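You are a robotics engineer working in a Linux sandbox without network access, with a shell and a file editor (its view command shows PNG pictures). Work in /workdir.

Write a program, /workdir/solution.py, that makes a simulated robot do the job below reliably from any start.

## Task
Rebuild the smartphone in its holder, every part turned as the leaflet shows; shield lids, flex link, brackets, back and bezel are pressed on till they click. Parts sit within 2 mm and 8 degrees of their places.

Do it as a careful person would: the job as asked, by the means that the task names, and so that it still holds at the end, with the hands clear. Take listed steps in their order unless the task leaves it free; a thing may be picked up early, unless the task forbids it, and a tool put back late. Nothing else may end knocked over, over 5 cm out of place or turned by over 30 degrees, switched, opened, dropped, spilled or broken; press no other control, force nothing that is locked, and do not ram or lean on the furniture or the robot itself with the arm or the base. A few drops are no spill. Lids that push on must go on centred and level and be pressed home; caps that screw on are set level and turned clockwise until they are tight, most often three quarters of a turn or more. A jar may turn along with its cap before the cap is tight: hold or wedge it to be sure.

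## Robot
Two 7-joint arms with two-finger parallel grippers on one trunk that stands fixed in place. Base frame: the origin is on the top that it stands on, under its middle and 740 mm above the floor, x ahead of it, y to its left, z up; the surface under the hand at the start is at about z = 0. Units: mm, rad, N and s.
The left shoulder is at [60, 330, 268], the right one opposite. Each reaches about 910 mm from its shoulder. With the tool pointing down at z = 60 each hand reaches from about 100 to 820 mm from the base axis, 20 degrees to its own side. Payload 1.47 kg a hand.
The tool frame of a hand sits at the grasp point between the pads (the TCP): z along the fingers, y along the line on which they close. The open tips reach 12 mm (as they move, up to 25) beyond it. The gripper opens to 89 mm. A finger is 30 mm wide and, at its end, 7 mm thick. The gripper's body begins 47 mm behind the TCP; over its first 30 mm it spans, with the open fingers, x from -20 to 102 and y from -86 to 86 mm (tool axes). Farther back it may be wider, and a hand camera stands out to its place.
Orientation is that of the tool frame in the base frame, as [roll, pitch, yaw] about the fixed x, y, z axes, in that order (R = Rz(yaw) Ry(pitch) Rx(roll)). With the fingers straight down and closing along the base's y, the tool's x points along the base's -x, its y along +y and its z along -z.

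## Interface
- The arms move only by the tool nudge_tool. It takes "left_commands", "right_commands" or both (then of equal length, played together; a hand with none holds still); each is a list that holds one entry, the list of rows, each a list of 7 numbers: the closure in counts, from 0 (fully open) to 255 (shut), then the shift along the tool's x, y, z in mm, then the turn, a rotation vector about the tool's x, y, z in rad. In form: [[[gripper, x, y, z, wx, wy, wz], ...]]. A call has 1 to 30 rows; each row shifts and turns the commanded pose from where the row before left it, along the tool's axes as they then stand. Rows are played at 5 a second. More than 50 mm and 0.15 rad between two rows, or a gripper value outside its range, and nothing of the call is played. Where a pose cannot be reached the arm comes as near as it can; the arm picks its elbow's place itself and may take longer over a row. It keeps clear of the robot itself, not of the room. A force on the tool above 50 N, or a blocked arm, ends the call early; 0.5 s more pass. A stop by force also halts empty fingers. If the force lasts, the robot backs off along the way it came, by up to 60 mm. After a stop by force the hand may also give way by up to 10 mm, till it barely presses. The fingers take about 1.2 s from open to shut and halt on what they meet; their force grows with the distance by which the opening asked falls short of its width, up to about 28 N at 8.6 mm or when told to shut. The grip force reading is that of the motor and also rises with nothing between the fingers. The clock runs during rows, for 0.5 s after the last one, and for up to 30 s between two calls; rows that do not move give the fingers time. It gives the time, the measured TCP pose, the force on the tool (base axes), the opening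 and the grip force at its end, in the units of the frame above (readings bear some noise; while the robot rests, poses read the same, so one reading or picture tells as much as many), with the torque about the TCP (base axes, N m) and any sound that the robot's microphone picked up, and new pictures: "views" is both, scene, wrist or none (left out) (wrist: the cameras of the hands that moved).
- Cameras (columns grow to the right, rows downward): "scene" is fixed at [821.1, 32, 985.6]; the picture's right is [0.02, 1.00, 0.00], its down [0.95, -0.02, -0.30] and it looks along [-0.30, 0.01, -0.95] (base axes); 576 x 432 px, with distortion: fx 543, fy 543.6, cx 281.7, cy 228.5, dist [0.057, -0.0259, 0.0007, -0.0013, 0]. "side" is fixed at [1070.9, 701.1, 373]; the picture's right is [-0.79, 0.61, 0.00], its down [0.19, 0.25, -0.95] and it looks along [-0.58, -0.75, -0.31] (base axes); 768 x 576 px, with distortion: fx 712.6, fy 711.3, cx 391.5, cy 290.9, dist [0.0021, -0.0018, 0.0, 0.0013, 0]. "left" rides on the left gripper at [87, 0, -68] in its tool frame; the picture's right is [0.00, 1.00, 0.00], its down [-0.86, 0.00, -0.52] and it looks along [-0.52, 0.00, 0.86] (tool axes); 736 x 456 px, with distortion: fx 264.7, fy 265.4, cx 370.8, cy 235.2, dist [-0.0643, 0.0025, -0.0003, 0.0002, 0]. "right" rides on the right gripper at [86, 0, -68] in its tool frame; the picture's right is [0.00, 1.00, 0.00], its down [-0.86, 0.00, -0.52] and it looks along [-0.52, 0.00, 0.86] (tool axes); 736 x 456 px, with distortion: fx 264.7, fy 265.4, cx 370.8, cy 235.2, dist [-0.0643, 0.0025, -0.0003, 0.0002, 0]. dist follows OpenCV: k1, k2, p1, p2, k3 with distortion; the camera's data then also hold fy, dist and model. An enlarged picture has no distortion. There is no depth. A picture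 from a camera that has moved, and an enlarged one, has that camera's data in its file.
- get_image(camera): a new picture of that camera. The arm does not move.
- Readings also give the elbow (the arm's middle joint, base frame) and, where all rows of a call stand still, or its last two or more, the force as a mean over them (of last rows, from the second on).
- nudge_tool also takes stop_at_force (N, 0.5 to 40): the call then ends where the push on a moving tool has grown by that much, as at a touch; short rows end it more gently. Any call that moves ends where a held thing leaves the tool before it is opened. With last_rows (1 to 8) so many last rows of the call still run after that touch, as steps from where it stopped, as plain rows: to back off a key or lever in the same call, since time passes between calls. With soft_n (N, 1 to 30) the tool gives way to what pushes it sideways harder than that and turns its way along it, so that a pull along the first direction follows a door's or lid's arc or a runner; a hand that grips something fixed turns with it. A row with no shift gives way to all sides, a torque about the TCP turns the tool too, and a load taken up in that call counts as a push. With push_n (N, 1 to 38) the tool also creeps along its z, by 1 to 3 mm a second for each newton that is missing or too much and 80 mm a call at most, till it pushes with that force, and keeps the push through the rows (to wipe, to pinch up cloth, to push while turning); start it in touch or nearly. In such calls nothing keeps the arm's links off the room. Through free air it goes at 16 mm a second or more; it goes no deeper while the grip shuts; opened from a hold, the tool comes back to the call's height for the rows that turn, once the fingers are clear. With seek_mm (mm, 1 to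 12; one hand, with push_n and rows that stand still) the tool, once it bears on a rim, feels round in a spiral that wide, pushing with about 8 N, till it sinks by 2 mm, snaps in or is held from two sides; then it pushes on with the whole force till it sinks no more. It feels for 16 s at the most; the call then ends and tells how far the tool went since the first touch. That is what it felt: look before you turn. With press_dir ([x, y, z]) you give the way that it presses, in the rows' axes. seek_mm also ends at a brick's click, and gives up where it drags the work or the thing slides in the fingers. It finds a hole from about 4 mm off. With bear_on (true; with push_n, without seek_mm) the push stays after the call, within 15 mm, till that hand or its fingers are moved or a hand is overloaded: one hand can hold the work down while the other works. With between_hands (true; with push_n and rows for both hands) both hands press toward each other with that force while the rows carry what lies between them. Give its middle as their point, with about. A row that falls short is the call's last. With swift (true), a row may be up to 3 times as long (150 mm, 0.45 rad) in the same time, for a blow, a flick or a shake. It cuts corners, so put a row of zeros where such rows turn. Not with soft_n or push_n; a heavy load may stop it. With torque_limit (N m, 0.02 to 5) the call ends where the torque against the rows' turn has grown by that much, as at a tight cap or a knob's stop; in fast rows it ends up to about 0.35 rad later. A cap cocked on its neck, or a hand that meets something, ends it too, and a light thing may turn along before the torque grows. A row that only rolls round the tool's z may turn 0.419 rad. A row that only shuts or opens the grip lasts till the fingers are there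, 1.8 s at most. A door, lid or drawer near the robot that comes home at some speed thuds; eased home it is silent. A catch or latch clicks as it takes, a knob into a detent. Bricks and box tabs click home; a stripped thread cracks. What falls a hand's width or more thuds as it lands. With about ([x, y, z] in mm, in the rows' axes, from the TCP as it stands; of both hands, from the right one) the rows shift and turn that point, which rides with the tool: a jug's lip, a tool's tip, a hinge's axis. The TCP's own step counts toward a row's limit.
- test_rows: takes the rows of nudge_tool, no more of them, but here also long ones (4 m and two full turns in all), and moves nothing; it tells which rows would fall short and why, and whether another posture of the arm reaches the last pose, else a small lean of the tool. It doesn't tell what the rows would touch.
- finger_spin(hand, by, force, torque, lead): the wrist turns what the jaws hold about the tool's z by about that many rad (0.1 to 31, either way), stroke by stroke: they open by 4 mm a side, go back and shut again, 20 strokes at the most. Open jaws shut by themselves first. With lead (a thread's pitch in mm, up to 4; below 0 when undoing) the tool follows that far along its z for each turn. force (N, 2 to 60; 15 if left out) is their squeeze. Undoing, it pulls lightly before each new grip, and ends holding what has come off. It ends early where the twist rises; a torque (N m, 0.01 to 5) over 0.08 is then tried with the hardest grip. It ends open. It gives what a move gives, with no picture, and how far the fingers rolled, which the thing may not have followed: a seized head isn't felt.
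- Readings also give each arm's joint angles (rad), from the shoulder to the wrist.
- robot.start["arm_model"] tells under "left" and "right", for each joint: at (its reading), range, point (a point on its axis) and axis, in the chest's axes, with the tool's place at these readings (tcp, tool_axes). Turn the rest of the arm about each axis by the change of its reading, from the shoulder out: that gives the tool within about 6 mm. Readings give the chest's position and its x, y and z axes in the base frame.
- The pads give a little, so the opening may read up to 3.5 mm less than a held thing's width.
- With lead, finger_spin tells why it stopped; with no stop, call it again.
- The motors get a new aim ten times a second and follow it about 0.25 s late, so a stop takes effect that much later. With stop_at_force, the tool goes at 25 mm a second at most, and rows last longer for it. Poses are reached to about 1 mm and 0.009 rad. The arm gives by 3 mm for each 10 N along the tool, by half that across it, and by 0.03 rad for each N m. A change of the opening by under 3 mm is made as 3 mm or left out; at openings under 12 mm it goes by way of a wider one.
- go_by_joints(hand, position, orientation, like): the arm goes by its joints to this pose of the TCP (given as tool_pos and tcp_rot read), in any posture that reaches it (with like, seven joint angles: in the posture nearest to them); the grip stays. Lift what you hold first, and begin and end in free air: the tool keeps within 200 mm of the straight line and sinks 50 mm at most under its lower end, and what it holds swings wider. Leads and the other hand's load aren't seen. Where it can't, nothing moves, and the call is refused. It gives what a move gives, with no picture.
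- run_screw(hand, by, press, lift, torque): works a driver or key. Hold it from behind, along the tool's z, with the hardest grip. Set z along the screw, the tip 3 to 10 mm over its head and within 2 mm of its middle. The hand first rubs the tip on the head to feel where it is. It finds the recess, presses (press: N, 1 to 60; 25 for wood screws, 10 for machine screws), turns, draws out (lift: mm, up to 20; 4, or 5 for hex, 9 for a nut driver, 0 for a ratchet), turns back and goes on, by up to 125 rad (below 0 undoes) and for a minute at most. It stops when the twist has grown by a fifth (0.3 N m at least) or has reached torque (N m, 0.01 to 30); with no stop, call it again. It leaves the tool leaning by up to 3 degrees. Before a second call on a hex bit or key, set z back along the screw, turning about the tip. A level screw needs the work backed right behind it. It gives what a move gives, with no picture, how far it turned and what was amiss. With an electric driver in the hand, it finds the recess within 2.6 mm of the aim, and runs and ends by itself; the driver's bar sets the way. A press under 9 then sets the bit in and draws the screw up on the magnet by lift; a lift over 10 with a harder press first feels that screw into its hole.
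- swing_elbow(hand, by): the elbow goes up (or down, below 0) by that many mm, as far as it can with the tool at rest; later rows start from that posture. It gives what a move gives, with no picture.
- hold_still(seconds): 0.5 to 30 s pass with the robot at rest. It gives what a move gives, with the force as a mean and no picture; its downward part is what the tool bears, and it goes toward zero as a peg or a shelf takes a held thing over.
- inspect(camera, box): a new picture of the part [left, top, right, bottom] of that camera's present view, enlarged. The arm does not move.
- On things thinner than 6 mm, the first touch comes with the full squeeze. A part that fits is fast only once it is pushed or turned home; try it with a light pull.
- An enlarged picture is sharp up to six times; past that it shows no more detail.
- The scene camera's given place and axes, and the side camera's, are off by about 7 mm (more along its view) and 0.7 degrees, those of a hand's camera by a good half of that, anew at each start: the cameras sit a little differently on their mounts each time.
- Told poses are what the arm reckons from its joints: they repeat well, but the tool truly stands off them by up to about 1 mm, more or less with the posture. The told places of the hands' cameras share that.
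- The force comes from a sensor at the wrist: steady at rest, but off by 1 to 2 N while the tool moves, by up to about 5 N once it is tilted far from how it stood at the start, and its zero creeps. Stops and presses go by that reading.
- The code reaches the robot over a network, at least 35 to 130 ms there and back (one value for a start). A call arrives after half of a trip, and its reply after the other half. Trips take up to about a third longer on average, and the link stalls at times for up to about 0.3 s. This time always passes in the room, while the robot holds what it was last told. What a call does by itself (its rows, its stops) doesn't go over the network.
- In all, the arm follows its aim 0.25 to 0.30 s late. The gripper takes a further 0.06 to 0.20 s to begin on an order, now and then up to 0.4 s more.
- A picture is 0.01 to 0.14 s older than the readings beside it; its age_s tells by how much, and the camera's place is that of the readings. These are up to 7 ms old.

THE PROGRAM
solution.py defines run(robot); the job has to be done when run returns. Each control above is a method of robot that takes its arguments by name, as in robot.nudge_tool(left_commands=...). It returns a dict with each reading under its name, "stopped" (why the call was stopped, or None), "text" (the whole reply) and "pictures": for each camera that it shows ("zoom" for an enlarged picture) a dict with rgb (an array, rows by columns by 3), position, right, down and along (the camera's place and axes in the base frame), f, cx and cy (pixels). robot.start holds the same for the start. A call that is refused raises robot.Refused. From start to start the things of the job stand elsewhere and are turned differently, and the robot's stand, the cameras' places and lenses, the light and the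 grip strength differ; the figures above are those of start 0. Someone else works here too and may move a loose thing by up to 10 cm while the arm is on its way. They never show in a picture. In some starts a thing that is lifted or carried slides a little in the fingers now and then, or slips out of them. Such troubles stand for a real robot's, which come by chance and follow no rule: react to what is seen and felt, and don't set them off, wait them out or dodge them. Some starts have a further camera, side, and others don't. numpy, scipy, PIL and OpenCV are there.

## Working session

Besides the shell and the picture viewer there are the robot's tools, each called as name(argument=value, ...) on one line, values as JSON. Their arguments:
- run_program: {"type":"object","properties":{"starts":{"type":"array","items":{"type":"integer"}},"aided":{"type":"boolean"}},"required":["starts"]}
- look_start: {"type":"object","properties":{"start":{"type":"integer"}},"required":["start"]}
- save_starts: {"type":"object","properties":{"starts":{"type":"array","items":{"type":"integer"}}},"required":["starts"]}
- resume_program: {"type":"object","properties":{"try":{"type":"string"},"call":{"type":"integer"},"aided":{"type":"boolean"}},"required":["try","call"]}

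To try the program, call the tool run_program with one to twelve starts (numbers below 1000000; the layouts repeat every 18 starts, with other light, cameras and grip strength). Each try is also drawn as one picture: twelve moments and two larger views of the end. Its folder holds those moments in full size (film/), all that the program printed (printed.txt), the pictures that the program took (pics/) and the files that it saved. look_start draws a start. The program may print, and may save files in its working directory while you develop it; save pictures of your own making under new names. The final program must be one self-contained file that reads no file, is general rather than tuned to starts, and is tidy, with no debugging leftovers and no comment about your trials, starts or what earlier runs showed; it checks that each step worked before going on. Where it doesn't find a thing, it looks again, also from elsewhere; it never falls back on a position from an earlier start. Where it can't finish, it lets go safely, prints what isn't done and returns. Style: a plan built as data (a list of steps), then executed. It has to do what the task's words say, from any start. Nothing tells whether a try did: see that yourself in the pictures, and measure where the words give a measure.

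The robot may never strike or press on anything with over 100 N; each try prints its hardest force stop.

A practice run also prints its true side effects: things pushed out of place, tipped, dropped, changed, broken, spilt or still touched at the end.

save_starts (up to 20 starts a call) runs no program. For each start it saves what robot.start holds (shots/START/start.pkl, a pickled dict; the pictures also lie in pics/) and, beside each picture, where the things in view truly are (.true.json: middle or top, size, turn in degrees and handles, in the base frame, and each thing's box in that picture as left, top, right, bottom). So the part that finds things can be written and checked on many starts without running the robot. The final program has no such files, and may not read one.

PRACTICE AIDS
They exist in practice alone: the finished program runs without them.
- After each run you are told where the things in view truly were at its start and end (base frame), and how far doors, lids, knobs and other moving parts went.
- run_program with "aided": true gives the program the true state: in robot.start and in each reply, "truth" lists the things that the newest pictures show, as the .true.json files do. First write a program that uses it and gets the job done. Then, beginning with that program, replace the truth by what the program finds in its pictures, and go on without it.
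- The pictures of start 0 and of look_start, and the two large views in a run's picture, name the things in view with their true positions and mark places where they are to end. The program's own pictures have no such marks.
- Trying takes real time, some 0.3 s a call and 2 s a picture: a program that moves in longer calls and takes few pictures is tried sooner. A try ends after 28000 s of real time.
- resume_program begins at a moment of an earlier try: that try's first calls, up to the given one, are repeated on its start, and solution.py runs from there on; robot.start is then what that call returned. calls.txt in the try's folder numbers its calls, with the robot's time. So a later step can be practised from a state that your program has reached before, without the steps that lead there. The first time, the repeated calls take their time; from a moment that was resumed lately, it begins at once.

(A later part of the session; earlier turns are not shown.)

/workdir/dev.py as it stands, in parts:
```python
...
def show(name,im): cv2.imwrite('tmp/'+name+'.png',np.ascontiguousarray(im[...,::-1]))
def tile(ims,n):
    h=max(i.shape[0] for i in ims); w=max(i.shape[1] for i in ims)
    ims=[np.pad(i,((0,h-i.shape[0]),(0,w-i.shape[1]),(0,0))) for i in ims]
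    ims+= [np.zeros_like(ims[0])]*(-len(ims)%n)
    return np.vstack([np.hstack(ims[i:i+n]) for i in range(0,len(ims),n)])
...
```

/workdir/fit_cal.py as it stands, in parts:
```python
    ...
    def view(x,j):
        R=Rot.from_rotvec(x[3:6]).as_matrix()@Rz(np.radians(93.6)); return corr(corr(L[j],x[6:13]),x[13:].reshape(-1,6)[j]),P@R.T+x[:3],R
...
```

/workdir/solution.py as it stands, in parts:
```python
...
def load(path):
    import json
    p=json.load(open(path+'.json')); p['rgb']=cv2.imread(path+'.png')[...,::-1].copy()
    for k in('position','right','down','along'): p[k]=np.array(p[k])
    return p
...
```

```bash
cd /workdir
mkdir -p src; cat > src/a_geom.py <<'E'
"""Rebuild the smartphone in its holder, step by step as the leaflet shows."""
import itertools
from dataclasses import dataclass, field

import cv2
import numpy as np
from scipy.spatial.transform import Rotation

# ---------------------------------------------------------------- geometry

X, Y, Z = np.eye(3)


def unit(v):
    return v / np.maximum(np.linalg.norm(v, axis=-1, keepdims=True), 1e-12)


def turn(rotvec):
    return cv2.Rodrigues(np.asarray(rotvec, float))[0]


def rotvec_of(R):
    return Rotation.from_matrix(R).as_rotvec()


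def wrap(angle, period=2 * np.pi):
    return (angle + period / 2) % period - period / 2


class Pose:
    """A rigid placement: axes R and origin p."""

    def __init__(self, p=(0, 0, 0), R=np.eye(3)):
        self.p, self.R = np.array(p, float), np.array(R, float)

    def __matmul__(self, other):
        return Pose(self.p + self.R @ other.p, self.R @ other.R)

    def __call__(self, points):
        return np.asarray(points, float) @ self.R.T + self.p

    @property
    def inv(self):
        return Pose(-self.R.T @ self.p, self.R.T)

    @property
    def yaw(self):
        return np.arctan2(self.R[1, 0], self.R[0, 0])

    @property
    def tilt(self):
        return np.arccos(np.clip(self.R[2, 2], -1, 1))

    def moved(self, shift, rotvec=(0, 0, 0)):
        """Shifted and turned about its own origin, both in the outer axes."""
        return Pose(self.p + shift, turn(rotvec) @ self.R)


def flat(x, y, z, yaw=0.0):
    return Pose((x, y, z), turn(yaw * Z))


@dataclass
class Block:
    """An oriented box that hides things or stands in the way."""
    pose: Pose
    half: np.ndarray

    def corners(self):
        return self.pose(np.array(list(itertools.product((-1, 1), repeat=3))) * self.half)

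    def crossed(self, points, eye, margin=0.0):
        """Which of the lines from the points to the eye pass through the box."""
        local = self.pose.inv
        a = local(points)
        d = local(eye) - a
        d[np.abs(d) < 1e-9] = 1e-9
        t = np.stack([(s * (self.half + margin) - a) / d for s in (-1, 1)])
        enter, leave = t.min(0).max(1), t.max(0).min(1)
        return (enter < leave) & (leave > 0) & (enter < 1)

    def gap(self, other):
        """The widest separation of two boxes; below zero where they overlap."""
        A, B = self.pose.R.T, other.pose.R.T
        cross = np.cross(A[:, None], B[None]).reshape(-1, 3)
        axes = np.vstack([A, B, unit(cross[np.linalg.norm(cross, axis=1) > 1e-3])])
        reach = np.abs(axes @ A.T) @ self.half + np.abs(axes @ B.T) @ other.half
        return float(np.max(np.abs(axes @ (other.pose.p - self.pose.p)) - reach))


def block(pose, lo, hi):
    lo, hi = np.array(lo, float), np.array(hi, float)
    return Block(pose @ Pose((lo + hi) / 2), np.abs(hi - lo) / 2)


class View:
    """An undistorted picture with the place of its camera and the boxes that stand before it."""

    def __init__(self, picture, mount=Pose(), zoom=1.0):
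        u, _, v = np.linalg.svd(np.column_stack([picture[k] for k in ("right", "down", "along")]))
        self.told = Pose(picture["position"], u @ v)
        self.told_f = picture["f"]
        self.centre = np.array([picture["cx"], picture["cy"]])
        self.rgb = cv2.GaussianBlur(np.asarray(picture["rgb"], np.float32), (0, 0), 0.7)
        self.size = np.array(self.rgb.shape[1::-1])
        self.blocks = []
        self.correct(mount, zoom)

    def correct(self, mount, zoom):
        self.pose, self.f = self.told @ mount, self.told_f * zoom

    def project(self, points):
        q = (points - self.pose.p) @ self.pose.R
        return self.centre + self.f * q[..., :2] / np.maximum(q[..., 2:], 1.0)

    def on_plane(self, pixels, z):
        q = (np.atleast_2d(pixels) - self.centre) / self.f
        d = np.column_stack([q, np.ones(len(q))]) @ self.pose.R.T
        return self.pose.p + d * (z - self.pose.p[2]) / np.minimum(d[:, 2:], -1e-3)

    def pixels_per_mm(self, point):
        return self.f / max((point - self.pose.p) @ self.pose.R[:, 2], 1.0)

    def inside(self, pixels, border=4):
        return np.all((pixels > border) & (pixels < self.size - 1 - border), axis=-1)

    def sees(self, points, blocks=(), margin=0.4):
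        seen = self.inside(self.project(points))
        for b in (*self.blocks, *blocks):
            seen &= ~b.crossed(points, self.pose.p, margin)
        return seen

    def sample(self, pixels):
        shape = pixels.shape[:-1]
        grid = pixels.reshape(shape[0], -1, 2).astype(np.float32)
        out = cv2.remap(self.rgb, grid, None, cv2.INTER_LINEAR, borderMode=cv2.BORDER_REPLICATE)
        return out.reshape(*shape, 3)
E
cat > src/b_model.py <<'E'


# ---------------------------------------------------------------- shapes and their edges

@dataclass
class Box:
    """A solid piece of a thing; bevel is the radius of its edges, corner that of its outline."""
    x: float
    y: float
    w: float
    h: float
    z0: float
    z1: float
    colour: str = None
    bevel: float = 0.0
    corner: float = 0.0
    outline: bool = True


@dataclass
class Mark:
    """A flat patch on top of a thing: a rectangle, or a disc of diameter w where h is None."""
    x: float
    y: float
    w: float
    h: float
    z: float
    colour: str = None
    sides: str = "+x-x+y-y"

    def holds(self, points, margin):
        d = np.abs(points[:, :2] - (self.x, self.y))
        if self.h is None:
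            return np.hypot(*d.T) < self.w / 2 + margin
        return np.all(d < np.array([self.w, self.h]) / 2 + margin, axis=1)


def spread(length, step):
    count = max(2, int(round(length / step)))
    return ((np.arange(count) + 0.5) / count - 0.5) * length


class Shape:
    """The edges and colours by which a thing is recognised. Its origin is the middle of its underside."""

    def __init__(self, *pieces, step=None):
        self.boxes = [p for p in pieces if isinstance(p, Box)]
        self.marks = [p for p in pieces if isinstance(p, Mark)]
        lo = np.min([(b.x - b.w / 2, b.y - b.h / 2, b.z0) for b in self.boxes], axis=0)
        hi = np.max([(b.x + b.w / 2, b.y + b.h / 2, b.z1) for b in self.boxes], axis=0)
        self.size, self.middle = hi - lo, (hi + lo) / 2
        self.radius = np.hypot(*self.size[:2]) / 2
        step = step or float(np.clip(self.radius / 14, 0.7, 2.0))
        rows = []
        for index, piece in enumerate(pieces):
            edges = self._box_edges if isinstance(piece, Box) else self._mark_edges
            rows += [np.hstack([*row, index]) for row in edges(piece, step)]
        rows = np.array(rows)
        self.point, self.along, self.face_a, self.face_b = (rows[:, i:i + 3] for i in (0, 3, 6, 9))
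        self.bevel, self.is_mark, self.piece = rows[:, 12], rows[:, 13] > 0, rows[:, 14].astype(int)
        self.pieces = pieces

    @staticmethod
    def _box_edges(box, step):
        if not box.outline:
            return
        middle = np.array([box.x, box.y, (box.z0 + box.z1) / 2])
        half = np.array([box.w, box.h, box.z1 - box.z0]) / 2
        corner = max(box.corner, box.bevel)
        for k, (i, j) in enumerate(((1, 2), (0, 2), (0, 1))):
            radius, end = (corner, box.bevel) if k == 2 else (box.bevel, corner)
            length = 2 * (half[k] - end) - 0.6
            if length < 1.0:
                continue
            for si, sj in itertools.product((-1, 1), repeat=2):
                a, b, along = si * np.eye(3)[i], sj * np.eye(3)[j], np.eye(3)[k]
                base = middle + a * (half[i] - radius) + b * (half[j] - radius)
                for t in spread(length, step):
                    yield base + t * along, along, a, b, radius, 0

    @staticmethod
    def _mark_edges(mark, step):
        middle = np.array([mark.x, mark.y, mark.z])
        if mark.h is None:
            for angle in spread(2 * np.pi, min(2 * step / mark.w, 1.0)):
                out = np.array([np.cos(angle), np.sin(angle), 0])
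                yield middle + out * mark.w / 2, np.cross(Z, out), Z, out, 0, 1
            return
        for name, out, depth, length in (("+x", X, mark.w, mark.h), ("-x", -X, mark.w, mark.h),
                                         ("+y", Y, mark.h, mark.w), ("-y", -Y, mark.h, mark.w)):
            if name in mark.sides:
                for t in spread(length - min(1.0, length / 3), step):
                    yield middle + out * depth / 2 + t * np.cross(Z, out), np.cross(Z, out), Z, out, 0, 1

    def blocks(self, pose):
        return [block(pose, (b.x - b.w / 2, b.y - b.h / 2, b.z0), (b.x + b.w / 2, b.y + b.h / 2, b.z1))
                for b in self.boxes]

    def contour(self, eye):
        """Index, place and outward direction of the edge points that show from an eye in the shape's axes."""
        sight = unit(eye - self.point)
        a, b = np.sum(sight * self.face_a, 1), np.sum(sight * self.face_b, 1)
        shown = np.where(self.is_mark, a > 0.2, a * b < 0)
        out = unit(np.cross(self.along, sight))
        out *= np.sign(np.sum(out * (self.face_b + self.face_a * ~self.is_mark[:, None]), 1))[:, None]
        points = self.point + out * self.bevel[:, None]
        if len(self.boxes) > 1:
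            for own, box in zip(self.blocks(Pose()), self.boxes):
                if box.outline or box.colour:
                    shown &= ~own.crossed(points + 0.3 * (sight + out), eye, -0.1) | (
                        self.piece == self.pieces.index(box))
        index = np.flatnonzero(shown)
        return index, points[index], out[index]


@dataclass
class Edges:
    """Edge points of a shape and where a view shows them."""
    view: View
    index: np.ndarray
    points: np.ndarray
    normals: np.ndarray
    found: np.ndarray
    weight: np.ndarray

    def misses(self, pose):
        return np.sum((self.view.project(pose(self.points)) - self.found) * self.normals, 1)


def find_edges(view, shape, pose, reach, blocks=()):
    """Look across every visible edge of the shape, up to reach pixels away, for the step in colour."""
    index, points, out = shape.contour(pose.inv(view.pose.p))
    seen = view.sees(pose(points), blocks)
    index, points, out = index[seen], points[seen], out[seen]
    pixels = view.project(pose(points))
    if not len(index):
        return Edges(view, index, points, pixels, pixels, np.zeros(0))
    along = unit(view.project(pose(points + 0.1 * shape.along[index])) - pixels)
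    normals = along[:, ::-1] * (1, -1)
    normals *= np.sign(np.sum((view.project(pose(points + out)) - pixels) * normals, 1))[:, None]
    t = np.arange(-np.ceil(reach) - 1.5, np.ceil(reach) + 1.6, 0.5)
    line = pixels[:, None] + normals[:, None] * t[:, None]
    profile = sum(view.sample(line + k * along[:, None]) for k in (-2, -1, 0, 1, 2)) / 5
    slope = np.linalg.norm(profile[:, 3:] - profile[:, :-3], axis=2)
    t = (t[3:] + t[:-3]) / 2
    left, peak, right = slope[:, :-2], slope[:, 1:-1], slope[:, 2:]
    merit = np.where((peak >= left) & (peak >= right), np.sqrt(peak) * np.exp(-0.5 * (t[1:-1] / reach) ** 2), 0)
    row, k = np.arange(len(index)), merit.argmax(1)
    left, peak, right = left[row, k], peak[row, k], right[row, k]
    shift = t[1:-1][k] + 0.5 * np.clip(0.5 * (left - right) / np.minimum(left - 2 * peak + right, -1e-6), -1, 1)
    weight = np.clip((peak - 3) / 9, 0, 1) * (merit[row, k] > 0)
    return Edges(view, index, points, normals, pixels + normals * shift[:, None], weight)


def solve(misses, x, weight, prior, scale, rounds=2):
    """Robust least squares: misses(x) in pixels, with prior(x) in standard deviations."""
    for _ in range(rounds):
        def both(y):
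            return np.concatenate([misses(y), prior(y)])
        r = both(x)
        J = np.column_stack([(both(x + 1e-5 * e) - r) / 1e-5 for e in np.eye(len(x))])
        step, w = np.zeros(len(x)), np.ones(len(r))
        for _ in range(5):
            w[:len(weight)] = weight / (1 + ((r + J @ step)[:len(weight)] / scale) ** 2) / scale ** 2 / 4
            step = -np.linalg.solve(J.T @ (J * w[:, None]) + 1e-9 * np.eye(len(x)), J.T @ (w * r))
        x = x + step
    return x


def fit(views, shape, pose, slack=(3, 3, 3, 0.1, 0.1, 0.2), reaches=(6, 3, 2, 1.5), blocks=(), rest=None):
    """The pose at which the shape's edges match the views, and the share of them that do.

    slack tells how far (mm, rad, outer axes) the answer may stray from rest, the expected pose.
    """
    rest = rest or pose
    middle = Pose(shape.middle)

    def placed(x):
        return (rest @ middle).moved(x[:3], x[3:]) @ middle.inv

    x = np.concatenate([pose(shape.middle) - rest(shape.middle), rotvec_of(pose.R @ rest.R.T)])
    for reach in reaches:
        edges = [find_edges(v, shape, placed(x), reach, blocks) for v in views]
        weight = np.concatenate([e.weight * np.where(shape.is_mark[e.index], 1, 0.4) for e in edges])
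        if len(weight) < 8:
            return pose, 0.0
        x = solve(lambda y: np.concatenate([e.misses(placed(y)) for e in edges]), x, weight,
                  lambda y: y / slack, reach / 3, rounds=1)
    pose = placed(x)
    return pose, float(np.mean(np.concatenate([e.weight * (np.abs(e.misses(pose)) < 1.1) for e in edges])))
E
cat > build.sh <<'E'
cd /workdir; cat src/[a-y]_*.py > core.py; cat core.py $1 > solution.py
E
bash build.sh /dev/null
cat > dv.py <<'E'
from core import *
import pickle
from dev import show,tile,grid
def ortho(v,pose,ext,res,z=0):
    u=np.arange(ext[0],ext[1],res)+res/2; w=np.arange(ext[3],ext[2],-res)-res/2
    U,V=np.meshgrid(u,w); return np.clip(v.sample(v.project(pose(np.dstack([U,V,U*0+z])))),0,255).astype(np.uint8)
def draw(v,shape,pose,blocks=(),k=1,crop=None):
    im=cv2.resize(np.clip(v.rgb,0,255).astype(np.uint8),None,fx=k,fy=k,interpolation=cv2.INTER_CUBIC)
    e=find_edges(v,shape,pose,2,blocks); uv=v.project(pose(e.points))
    for q,m,w in zip(uv,e.misses(pose),e.weight):
        cv2.circle(im,tuple(np.round(((q+.5)*k-.5)*16).astype(int)),16,(0,255,0) if abs(m)<1.1 and w>.3 else (255,0,255),-1,cv2.LINE_AA,4)
    if crop and len(uv):
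        lo=np.maximum((uv.min(0)*k-crop).astype(int),0); hi=(uv.max(0)*k+crop).astype(int); im=im[lo[1]:hi[1],lo[0]:hi[0]]
    return im
E
cat > m_cal.py <<'E'
from dv import *
A=pickle.load(open('runs/007_start0/log.pkl','rb')); B=pickle.load(open('runs/006_start0/log.pkl','rb'))
PK=np.array([[-19.93,59.4,14.5,14.5],[-4.48,59.4,12.5,12.5],[7.97,59.4,8.5,10.5],[20.44,59.4,12.5,9.5],[0,34.48,50.5,26.5],[-5.98,-14.37,42.5,60.5],[22.93,6.56,11.5,11.5],[22.93,-13.88,8.5,20.5],[22.93,-34.3,10.5,13.5],[-19.92,-56.23,13.5,16.5],[0,-56.23,20.5,14.5],[18.94,-56.23,9.5,16.5]])
PK[:,:2]*=1.0028
fr=Shape(Box(0,0,64,140,-3,0,outline=False),*[Mark(*k,0) for k in PK])
F=flat(576.6,8.9,30.4,np.radians(93.6))
out={}
for h in('left','right'):
    L=[z for z in A if z['tag']=='frame' and z['hand']==h]+([B[i] for i in (0,5,6,11,12,17,18,23)] if h=='left' else [])
    V=[View(z) for z in L]; P=[]
    for v in V:
        best=max((fit([v],fr,F.moved(np.array([dx,dy,0])),slack=(9,9,9,.02,.02,.02),reaches=(8,5,3,2,1.5)) for dx in range(-12,13,4) for dy in range(-12,13,4)),key=lambda t:t[1]); P.append(best[0]); print(round(best[1],2),end=' ')
    E=[find_edges(v,fr,p,1.5) for v,p in zip(V,P)]
    def miss(x):
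        r=[]
        for j,e in enumerate(E):
            e.view.correct(Pose(x[6:9],turn(x[9:12])),1+x[12]); r.append(e.misses(F.moved(x[:3]+x[13+3*j:16+3*j],x[3:6])))
        return np.concatenate(r)
    w=np.concatenate([e.weight for e in E]); x=np.zeros(13+3*len(E))
    for sc in (5,2,.5,.3): x=solve(miss,x,w,lambda y:np.r_[y[13:]/.05,y[12]/.003,y[6:9]/10],sc)
    print(h,'frame',(F.p+x[:3]).round(2),x[3:6].round(4),'cam',x[6:9].round(2),x[9:13].round(4),np.median(abs(miss(x)))); print(x[13:].reshape(-1,3).std(0))
    out[h]=(Pose(x[6:9],turn(x[9:12])),1+x[12])
pickle.dump({h:(m.p,m.R,z) for h,(m,z) in out.items()},open('tmp/cal0.pkl','wb'))
E
time python3 m_cal.py
```

```text
1.0 1.0 1.0 1.0 1.0 1.0 1.0 1.0 1.0 1.0 1.0 1.0 1.0 1.0 1.0 left frame [576.58   8.93  30.49] [ 0.0007  0.0023 -0.0017] cam [-0.71  3.03  9.11] [ 0.0008  0.0011  0.0076 -0.0006] 0.09456944592165914
[0.15359762 0.17333619 0.08073669]
1.0 1.0 1.0 1.0 1.0 1.0 1.0 right frame [575.27   8.42  30.29] [0.0019 0.0032 0.0034] cam [-1.   -6.99  2.46] [-0.0011  0.0051 -0.0008  0.0034] 0.09513944747778094
[0.10859118 0.18829605 0.10769314]
real	0m11.022s
user	0m11.415s
sys	0m0.327s
```

```bash
cd /workdir; cat >> dv.py <<'E'
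CAL={h:(Pose(p,R),z) for h,(p,R,z) in pickle.load(open('tmp/cal0.pkl','rb')).items()}
def views0(tag,low=None):
    A=pickle.load(open('runs/007_start0/log.pkl','rb'))
    if low: A+=[z for z in pickle.load(open('runs/008_start0/log.pkl','rb')) if z['tag']==low]
    return [View(z,*CAL[z['hand']]) for z in A if z['tag'] in (tag,low)]
E
python3 -c "
from dv import *
q=np.pi/2
def o(tag,x,y,z,ext,res,i=2,step=5): return grid(ortho(views0(tag)[i],flat(x,y,0,q),ext,res,z),ext,res,step)
a=tile([o('green main board',530,-120,16,[-30,30,-18,18],.07),o('blue charging board',546,190,16,[-14,14,-12,12],.05,step=2)],2)
b=tile([o('back',460,375,20,[-45,45,-85,85],.25,step=10),o('bezel',596,378,16,[-25,25,-15,15],.1,1),o('silver',470,190,19,[-40,40,-12,12],.15,1)],3)
b[200:360,1066:1066+533]=o('black',404,190,19,[-40,40,-12,12],.15,1)
b[400:400+200,1066:1066+100]=o('main flex link',480,260,16,[-10,10,10,50],.2,2)
show('a',tile([a,b[:680]],1))
"
```

```text
Traceback (most recent call last):
  File "<string>", line 7, in <module>
    b[200:360,1066:1066+533]=o('black',404,190,19,[-40,40,-12,12],.15,1)
    ~^^^^^^^^^^^^^^^^^^^^^^^
ValueError: could not broadcast input array from shape (160,534,3) into shape (160,533,3)
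```

View /workdir/tmp/a.png

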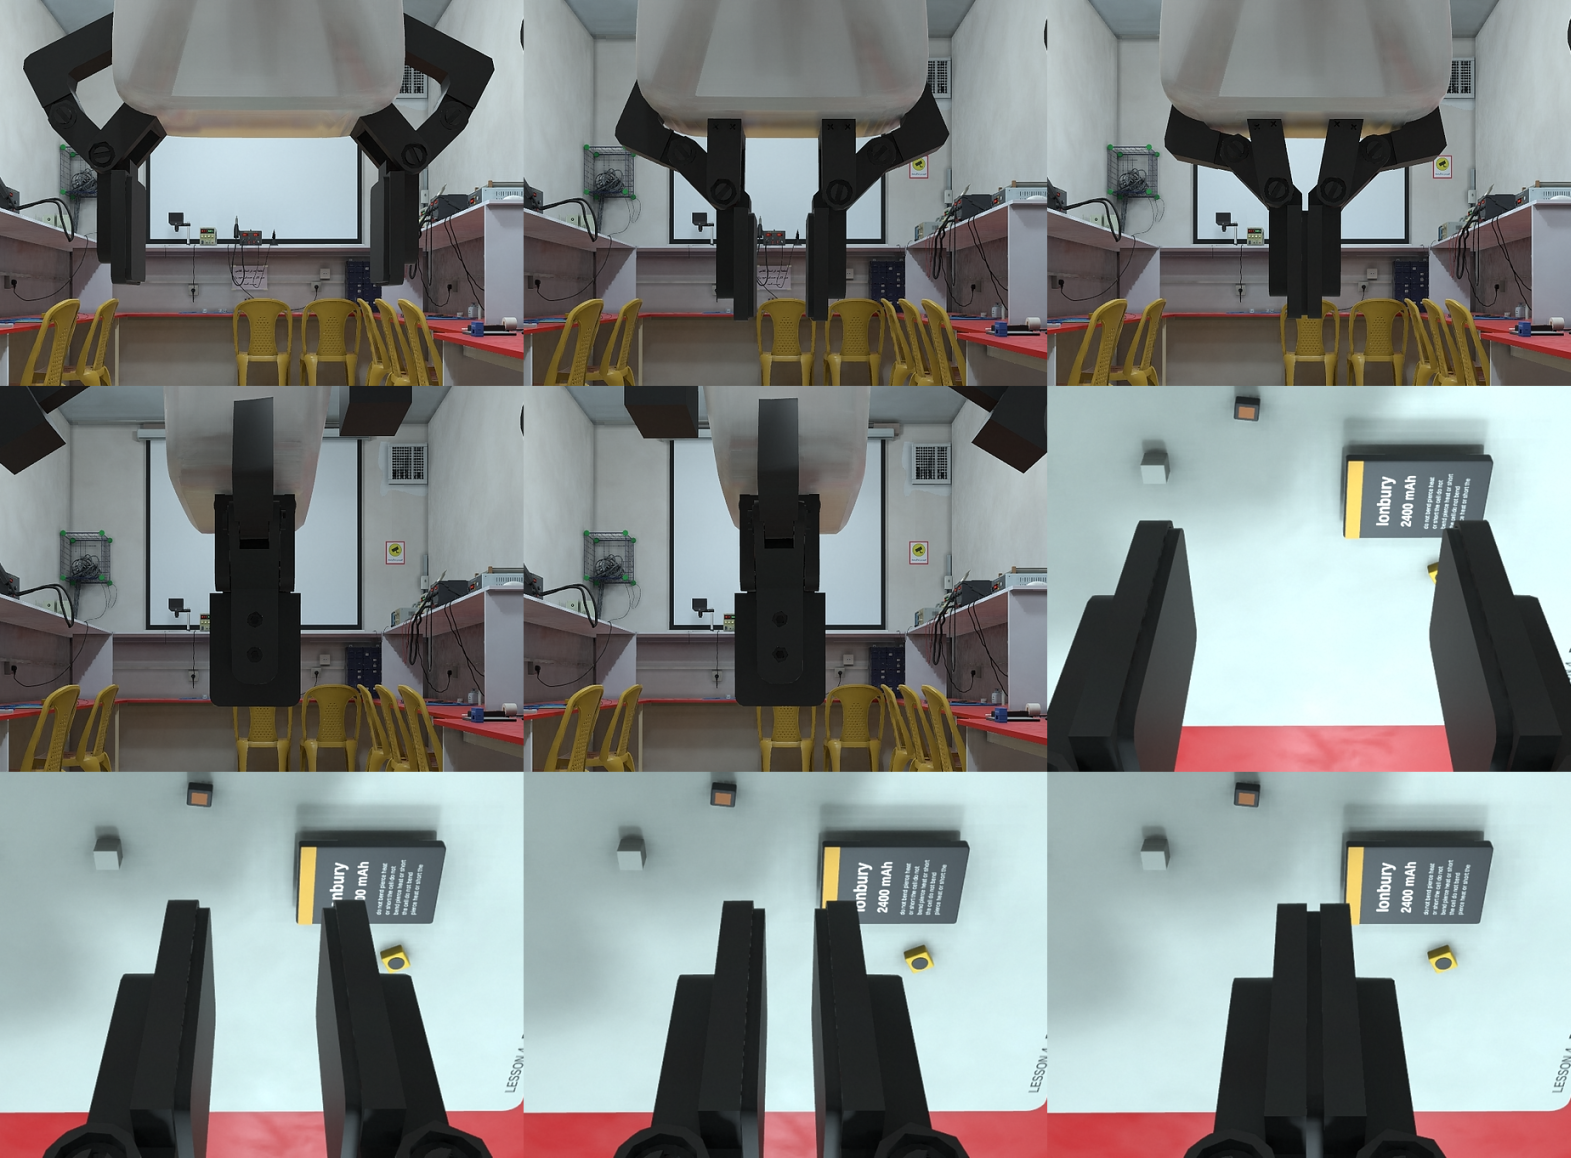

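```bash
cd /workdir; python3 -c "
from dv import *
q=np.pi/2
def o(tag,x,y,z,ext,res,i=2,step=5): return grid(ortho(views0(tag)[i],flat(x,y,0,q),ext,res,z),ext,res,step)
a=np.hstack([o('green main board',530,-120,16,[-30,30,-18,18],.075),o('blue charging board',546,190,16,[-14,14,-12,12],.05,step=2)])
c=tile([o('silver',470,190,19,[-40,40,-12,12],.15,1),o('black',404,190,19,[-40,40,-12,12],.15,1),o('bezel',596,378,16,[-25,25,-15,15],.1,1)],1)
def hs(l):
    h=max(i.shape[0] for i in l); return np.hstack([np.pad(i,((0,h-i.shape[0]),(0,0),(0,0))) for i in l])
c=np.vstack([c[:160],c[300:460],c[600:]])
b=hs([o('back',460,375,20,[-45,45,-80,80],.25,step=10),o('main flex link',480,260,16,[-10,10,-48,48],.15,2),o('smartphone battery',565,-220,18,[-25,25,-35,35],.15,2),c])
show('a',tile([a,b],1)[np.r_[:480,640:1280]])
" && echo ok
```

```text
ok
```

View /workdir/tmp/a.png

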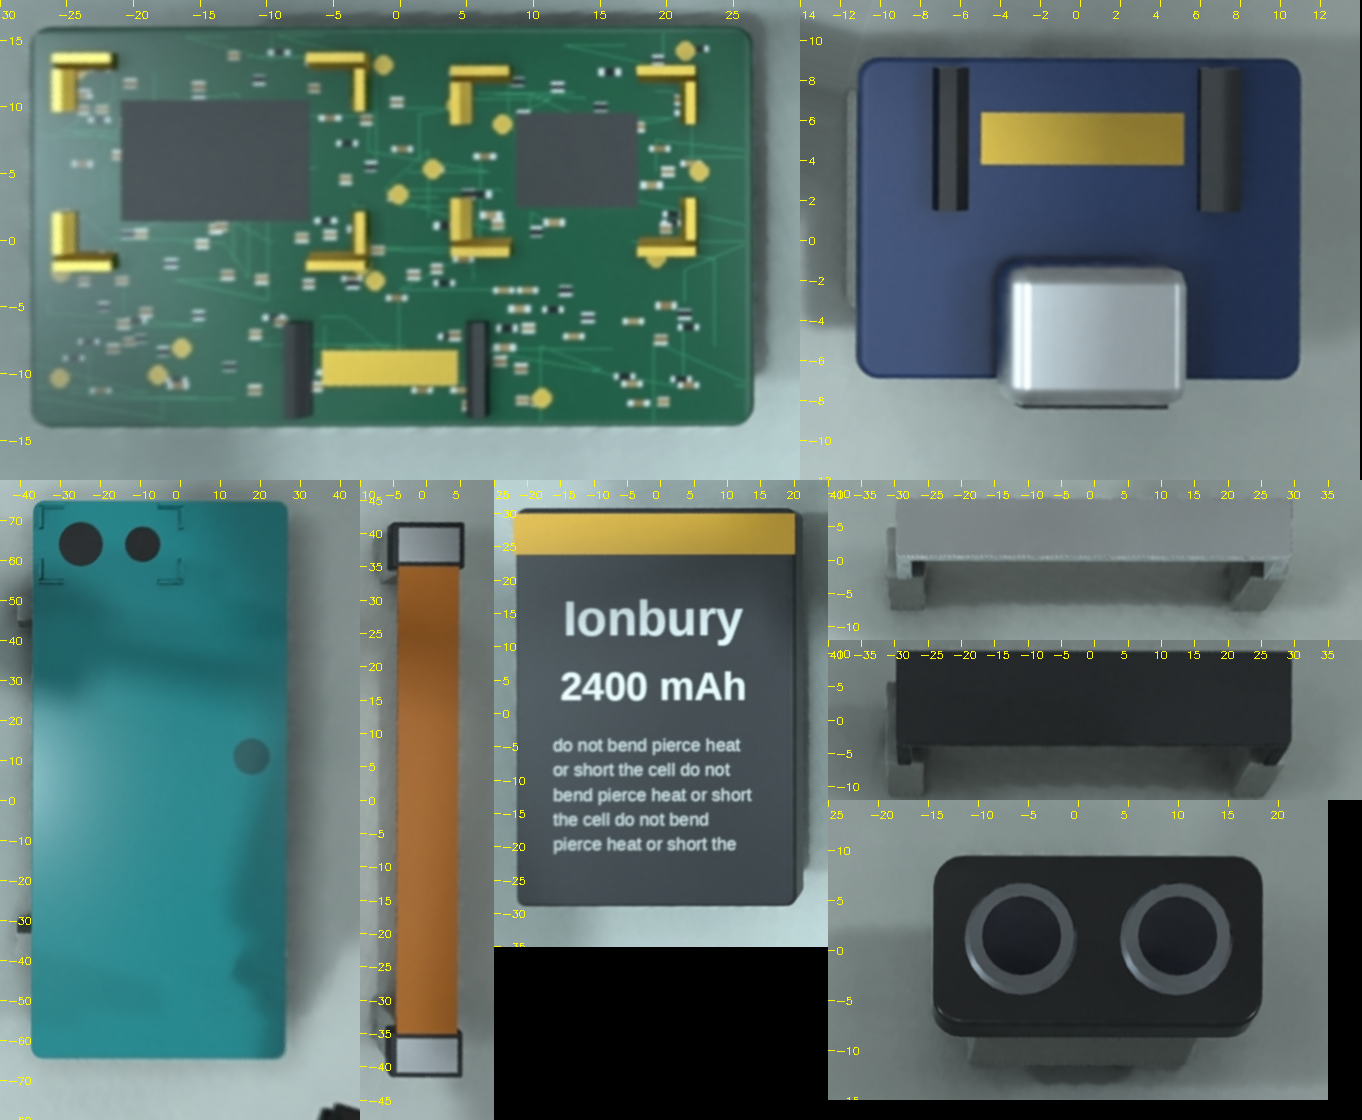

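```bash
cd /workdir; cat > m_parts.py <<'E'
from dv import *
import core,sys
_sp=core.spread
class Fix:
    def __init__(s): s.c=[]; s.i=0; s.rec=True
    def __call__(s,length,step):
        if s.rec: s.c.append(len(_sp(length,step)))
        n=s.c[s.i]; s.i+=1; return ((np.arange(n)+.5)/n-.5)*length
def pfit(V,build,p0,pose,free_z=True,reaches=(8,5,3,2,1.5,1.2),sig=1.0,coarse=True,zsig=1.):
    names=list(p0); p=np.array([p0[n] for n in names],float); p00=p.copy(); n=len(p)
    if coarse:
        sh=build(**p0)
        pose=max((fit(V,sh,pose.moved(np.array([dx,dy,0.])),slack=(3,3,.5,.001,.001,.05),reaches=(12,8,5,3)) for dx in (-1,0,1) for dy in (-1,0,1)),key=lambda t:t[1])[0]
    x=np.r_[p,np.zeros(4+3*len(V))]
    def ps(x,j): return pose.moved(x[n:n+3]+x[n+4+3*j:n+7+3*j],x[n+3]*Z)
    for reach in reaches:
        fx=Fix(); core.spread=fx; sh=build(**dict(zip(names,x[:n]))); fx.rec=False
        E=[find_edges(v,sh,ps(x,j),reach) for j,v in enumerate(V)]; cache={}
        def miss(y):
            key=y[:n].tobytes()
            if key not in cache:
                fx.i=0; s=build(**dict(zip(names,y[:n]))); pts=[]
                for j,e in enumerate(E):
                    i=e.index; sight=unit(ps(x,j).inv(e.view.pose.p)-s.point[i]); out=unit(np.cross(s.along[i],sight)); out*=np.sign(np.sum(out*(s.face_a[i]+s.face_b[i]),1))[:,None]
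                    pts.append(s.point[i]+out*s.bevel[i,None])
                cache[key]=pts
            return np.concatenate([np.sum((e.view.project(ps(y,j)(cache[key][j]))-e.found)*e.normals,1) for j,e in enumerate(E)])
        x=solve(miss,x,np.concatenate([e.weight for e in E]),lambda y:np.r_[(y[:n]-p00)/sig,y[n+4:]/.12,y[n+2]/zsig],reach/3,1)
        core.spread=_sp
    sh=build(**dict(zip(names,x[:n])))
    P=pose.moved(x[n:n+3],x[n+3]*Z)
    print(P.p.round(2),round(np.degrees(P.yaw),2),{k:round(float(v),2) for k,v in zip(names,x[:n])},'med',np.median(abs(miss(x))).round(2) if 0 else '')
    return [draw(v,sh,ps(x,j),crop=15) for j,v in enumerate(V)]
if __name__=='__main__':
    r=np.radians; ims=[]
    def mod(w,h):
        return lambda H,b,mw,mh,mz,dw: Shape(Box(0,0,w+dw,h+dw,0,H,bevel=b),Mark(0,0,mw,mh,H+mz))
    for tag,x,y,a,w,h,H,mw,mh in (('front camera',495,-181,-97,8,10,6,5,6),('earpiece',403,88,114,12,9,5,8,5),('ringer module',663,93,-157,13,16,6,9,12),('headphone jack',626,398,-155,9,16,6,3,12),('vibration unit',598,278,146,10,13,5,10,3),('antenna module',422,-35,-162,8,20,5,2.4,16)):
        print(tag,end=' '); ims+=pfit(views0(tag),mod(w,h),dict(H=H,b=.7,mw=mw,mh=mh,mz=0,dw=0),flat(x,y,4,r(a)))
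    print('finger',end=' '); ims+=pfit(views0('fingerprint sensor'),lambda H,b,d,mz,dw:Shape(Box(0,0,11+dw,11+dw,0,H,bevel=b),Mark(0,0,d,None,H+mz)),dict(H=5,b=.7,d=8,mz=0,dw=0),flat(584,-274,4,r(-153)))
    for tag,x,y,a,w,d,d2 in (('main camera',452,124,-127,14,11,5.5),('wide camera',397,40,41,12,9,4.5)):
        print(tag,end=' '); ims+=pfit(views0(tag),lambda H,b,d,z1,d2,z2,dw:Shape(Box(0,0,w+dw,w+dw,0,H,bevel=b),Mark(0,0,d,None,z1),Mark(0,0,d2,None,z2)),dict(H=5.5,b=.7,d=d,z1=6.3,d2=d2,z2=6.8,dw=0),flat(x,y,4,r(a)))
    for tag,x,y,w,h,a,c in (('large shield lid',610,-80,20,13,7,3.7),('small shield lid',610,-140,15,11,4.7,2.9)):
        print(tag,end=' '); ims+=pfit(views0(tag),lambda H,b,d,a,c,dw,mz:Shape(Box(0,0,w+dw,h+dw,0,H,bevel=b),*[Mark(i*a,j*c,d,None,H+mz) for i in(-1,1) for j in (-1,1)]),dict(H=3,b=.5,d=1.4,a=a,c=c,dw=0,mz=0),flat(x,y,13,r(90)))
    show('a',cv2.resize(tile([i[:270,:270] for i in ims],9),None,fx=.7,fy=.7,interpolation=cv2.INTER_AREA))
E
time python3 m_parts.py
```

```text
front camera [ 494.03 -181.58    4.23] -96.48 {'H': 6.1, 'b': 0.92, 'mw': 5.12, 'mh': 6.11, 'mz': 0.02, 'dw': 0.05} med 
earpiece [403.07  87.82   4.37] 114.12 {'H': 5.39, 'b': 1.18, 'mw': 8.09, 'mh': 5.09, 'mz': -0.15, 'dw': 0.12} med 
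ringer module [663.1   92.53   5.15] -156.92 {'H': 5.71, 'b': 0.86, 'mw': 9.06, 'mh': 11.05, 'mz': 0.05, 'dw': -0.04} med 
headphone jack [625.87 397.96   3.61] -155.48 {'H': 6.34, 'b': 0.33, 'mw': 3.09, 'mh': 12.08, 'mz': 0.12, 'dw': -0.27} med 
vibration unit [598.   278.1    5.13] 146.08 {'H': 4.93, 'b': 0.03, 'mw': 10.17, 'mh': 3.08, 'mz': 0.09, 'dw': -0.54} med 
antenna module [420.89 -35.79   4.15] -161.69 {'H': 5.16, 'b': 0.84, 'mw': 2.1, 'mh': 16.12, 'mz': -0.06, 'dw': -0.06} med 
finger [ 582.91 -274.59    3.58] -152.66 {'H': 5.79, 'b': 0.84, 'd': 8.01, 'mz': -0.1, 'dw': -0.01} med 
main camera [452.2  123.97   4.79] -126.96 {'H': 5.08, 'b': 1.03, 'd': 10.98, 'z1': 5.46, 'd2': 5.18, 'z2': 6.89, 'dw': 0.09} med 
wide camera [397.19  39.93   4.48] 41.32 {'H': 5.36, 'b': 1.0, 'd': 8.73, 'z1': 5.25, 'd2': 4.15, 'z2': 6.83, 'dw': -0.02} med 
large shield lid [608.88 -80.87  13.14] 90.15 {'H': 2.79, 'b': -0.02, 'd': 1.24, 'a': 7.03, 'c': 3.55, 'dw': -0.35, 'mz': 0.32} med 
small shield lid [ 609.04 -140.75   13.36] 90.14 {'H': 3.46, 'b': 0.88, 'd': 1.2, 'a': 4.5, 'c': 2.5, 'dw': 0.02, 'mz': -0.2} med 
real	0m3.273s
user	0m3.104s
sys	0m0.357s
```

```bash
cd /workdir && ls && cat build.sh && wc -l src/*.py *.py
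```

```text
build.sh
core.py
dev.py
dv.py
fit_cal.py
fit_frame.py
lib0.py
m_cal.py
m_parts.py
pics
runs
shots
solution.py
src
start0
tmp
cd /workdir; cat src/[a-y]_*.py > core.py; cat core.py $1 > solution.py
  137 src/a_geom.py
  190 src/b_model.py
  327 core.py
   53 dev.py
   19 dv.py
   40 fit_cal.py
   39 fit_frame.py
   77 lib0.py
   23 m_cal.py
   45 m_parts.py
  327 solution.py
 1277 total
```

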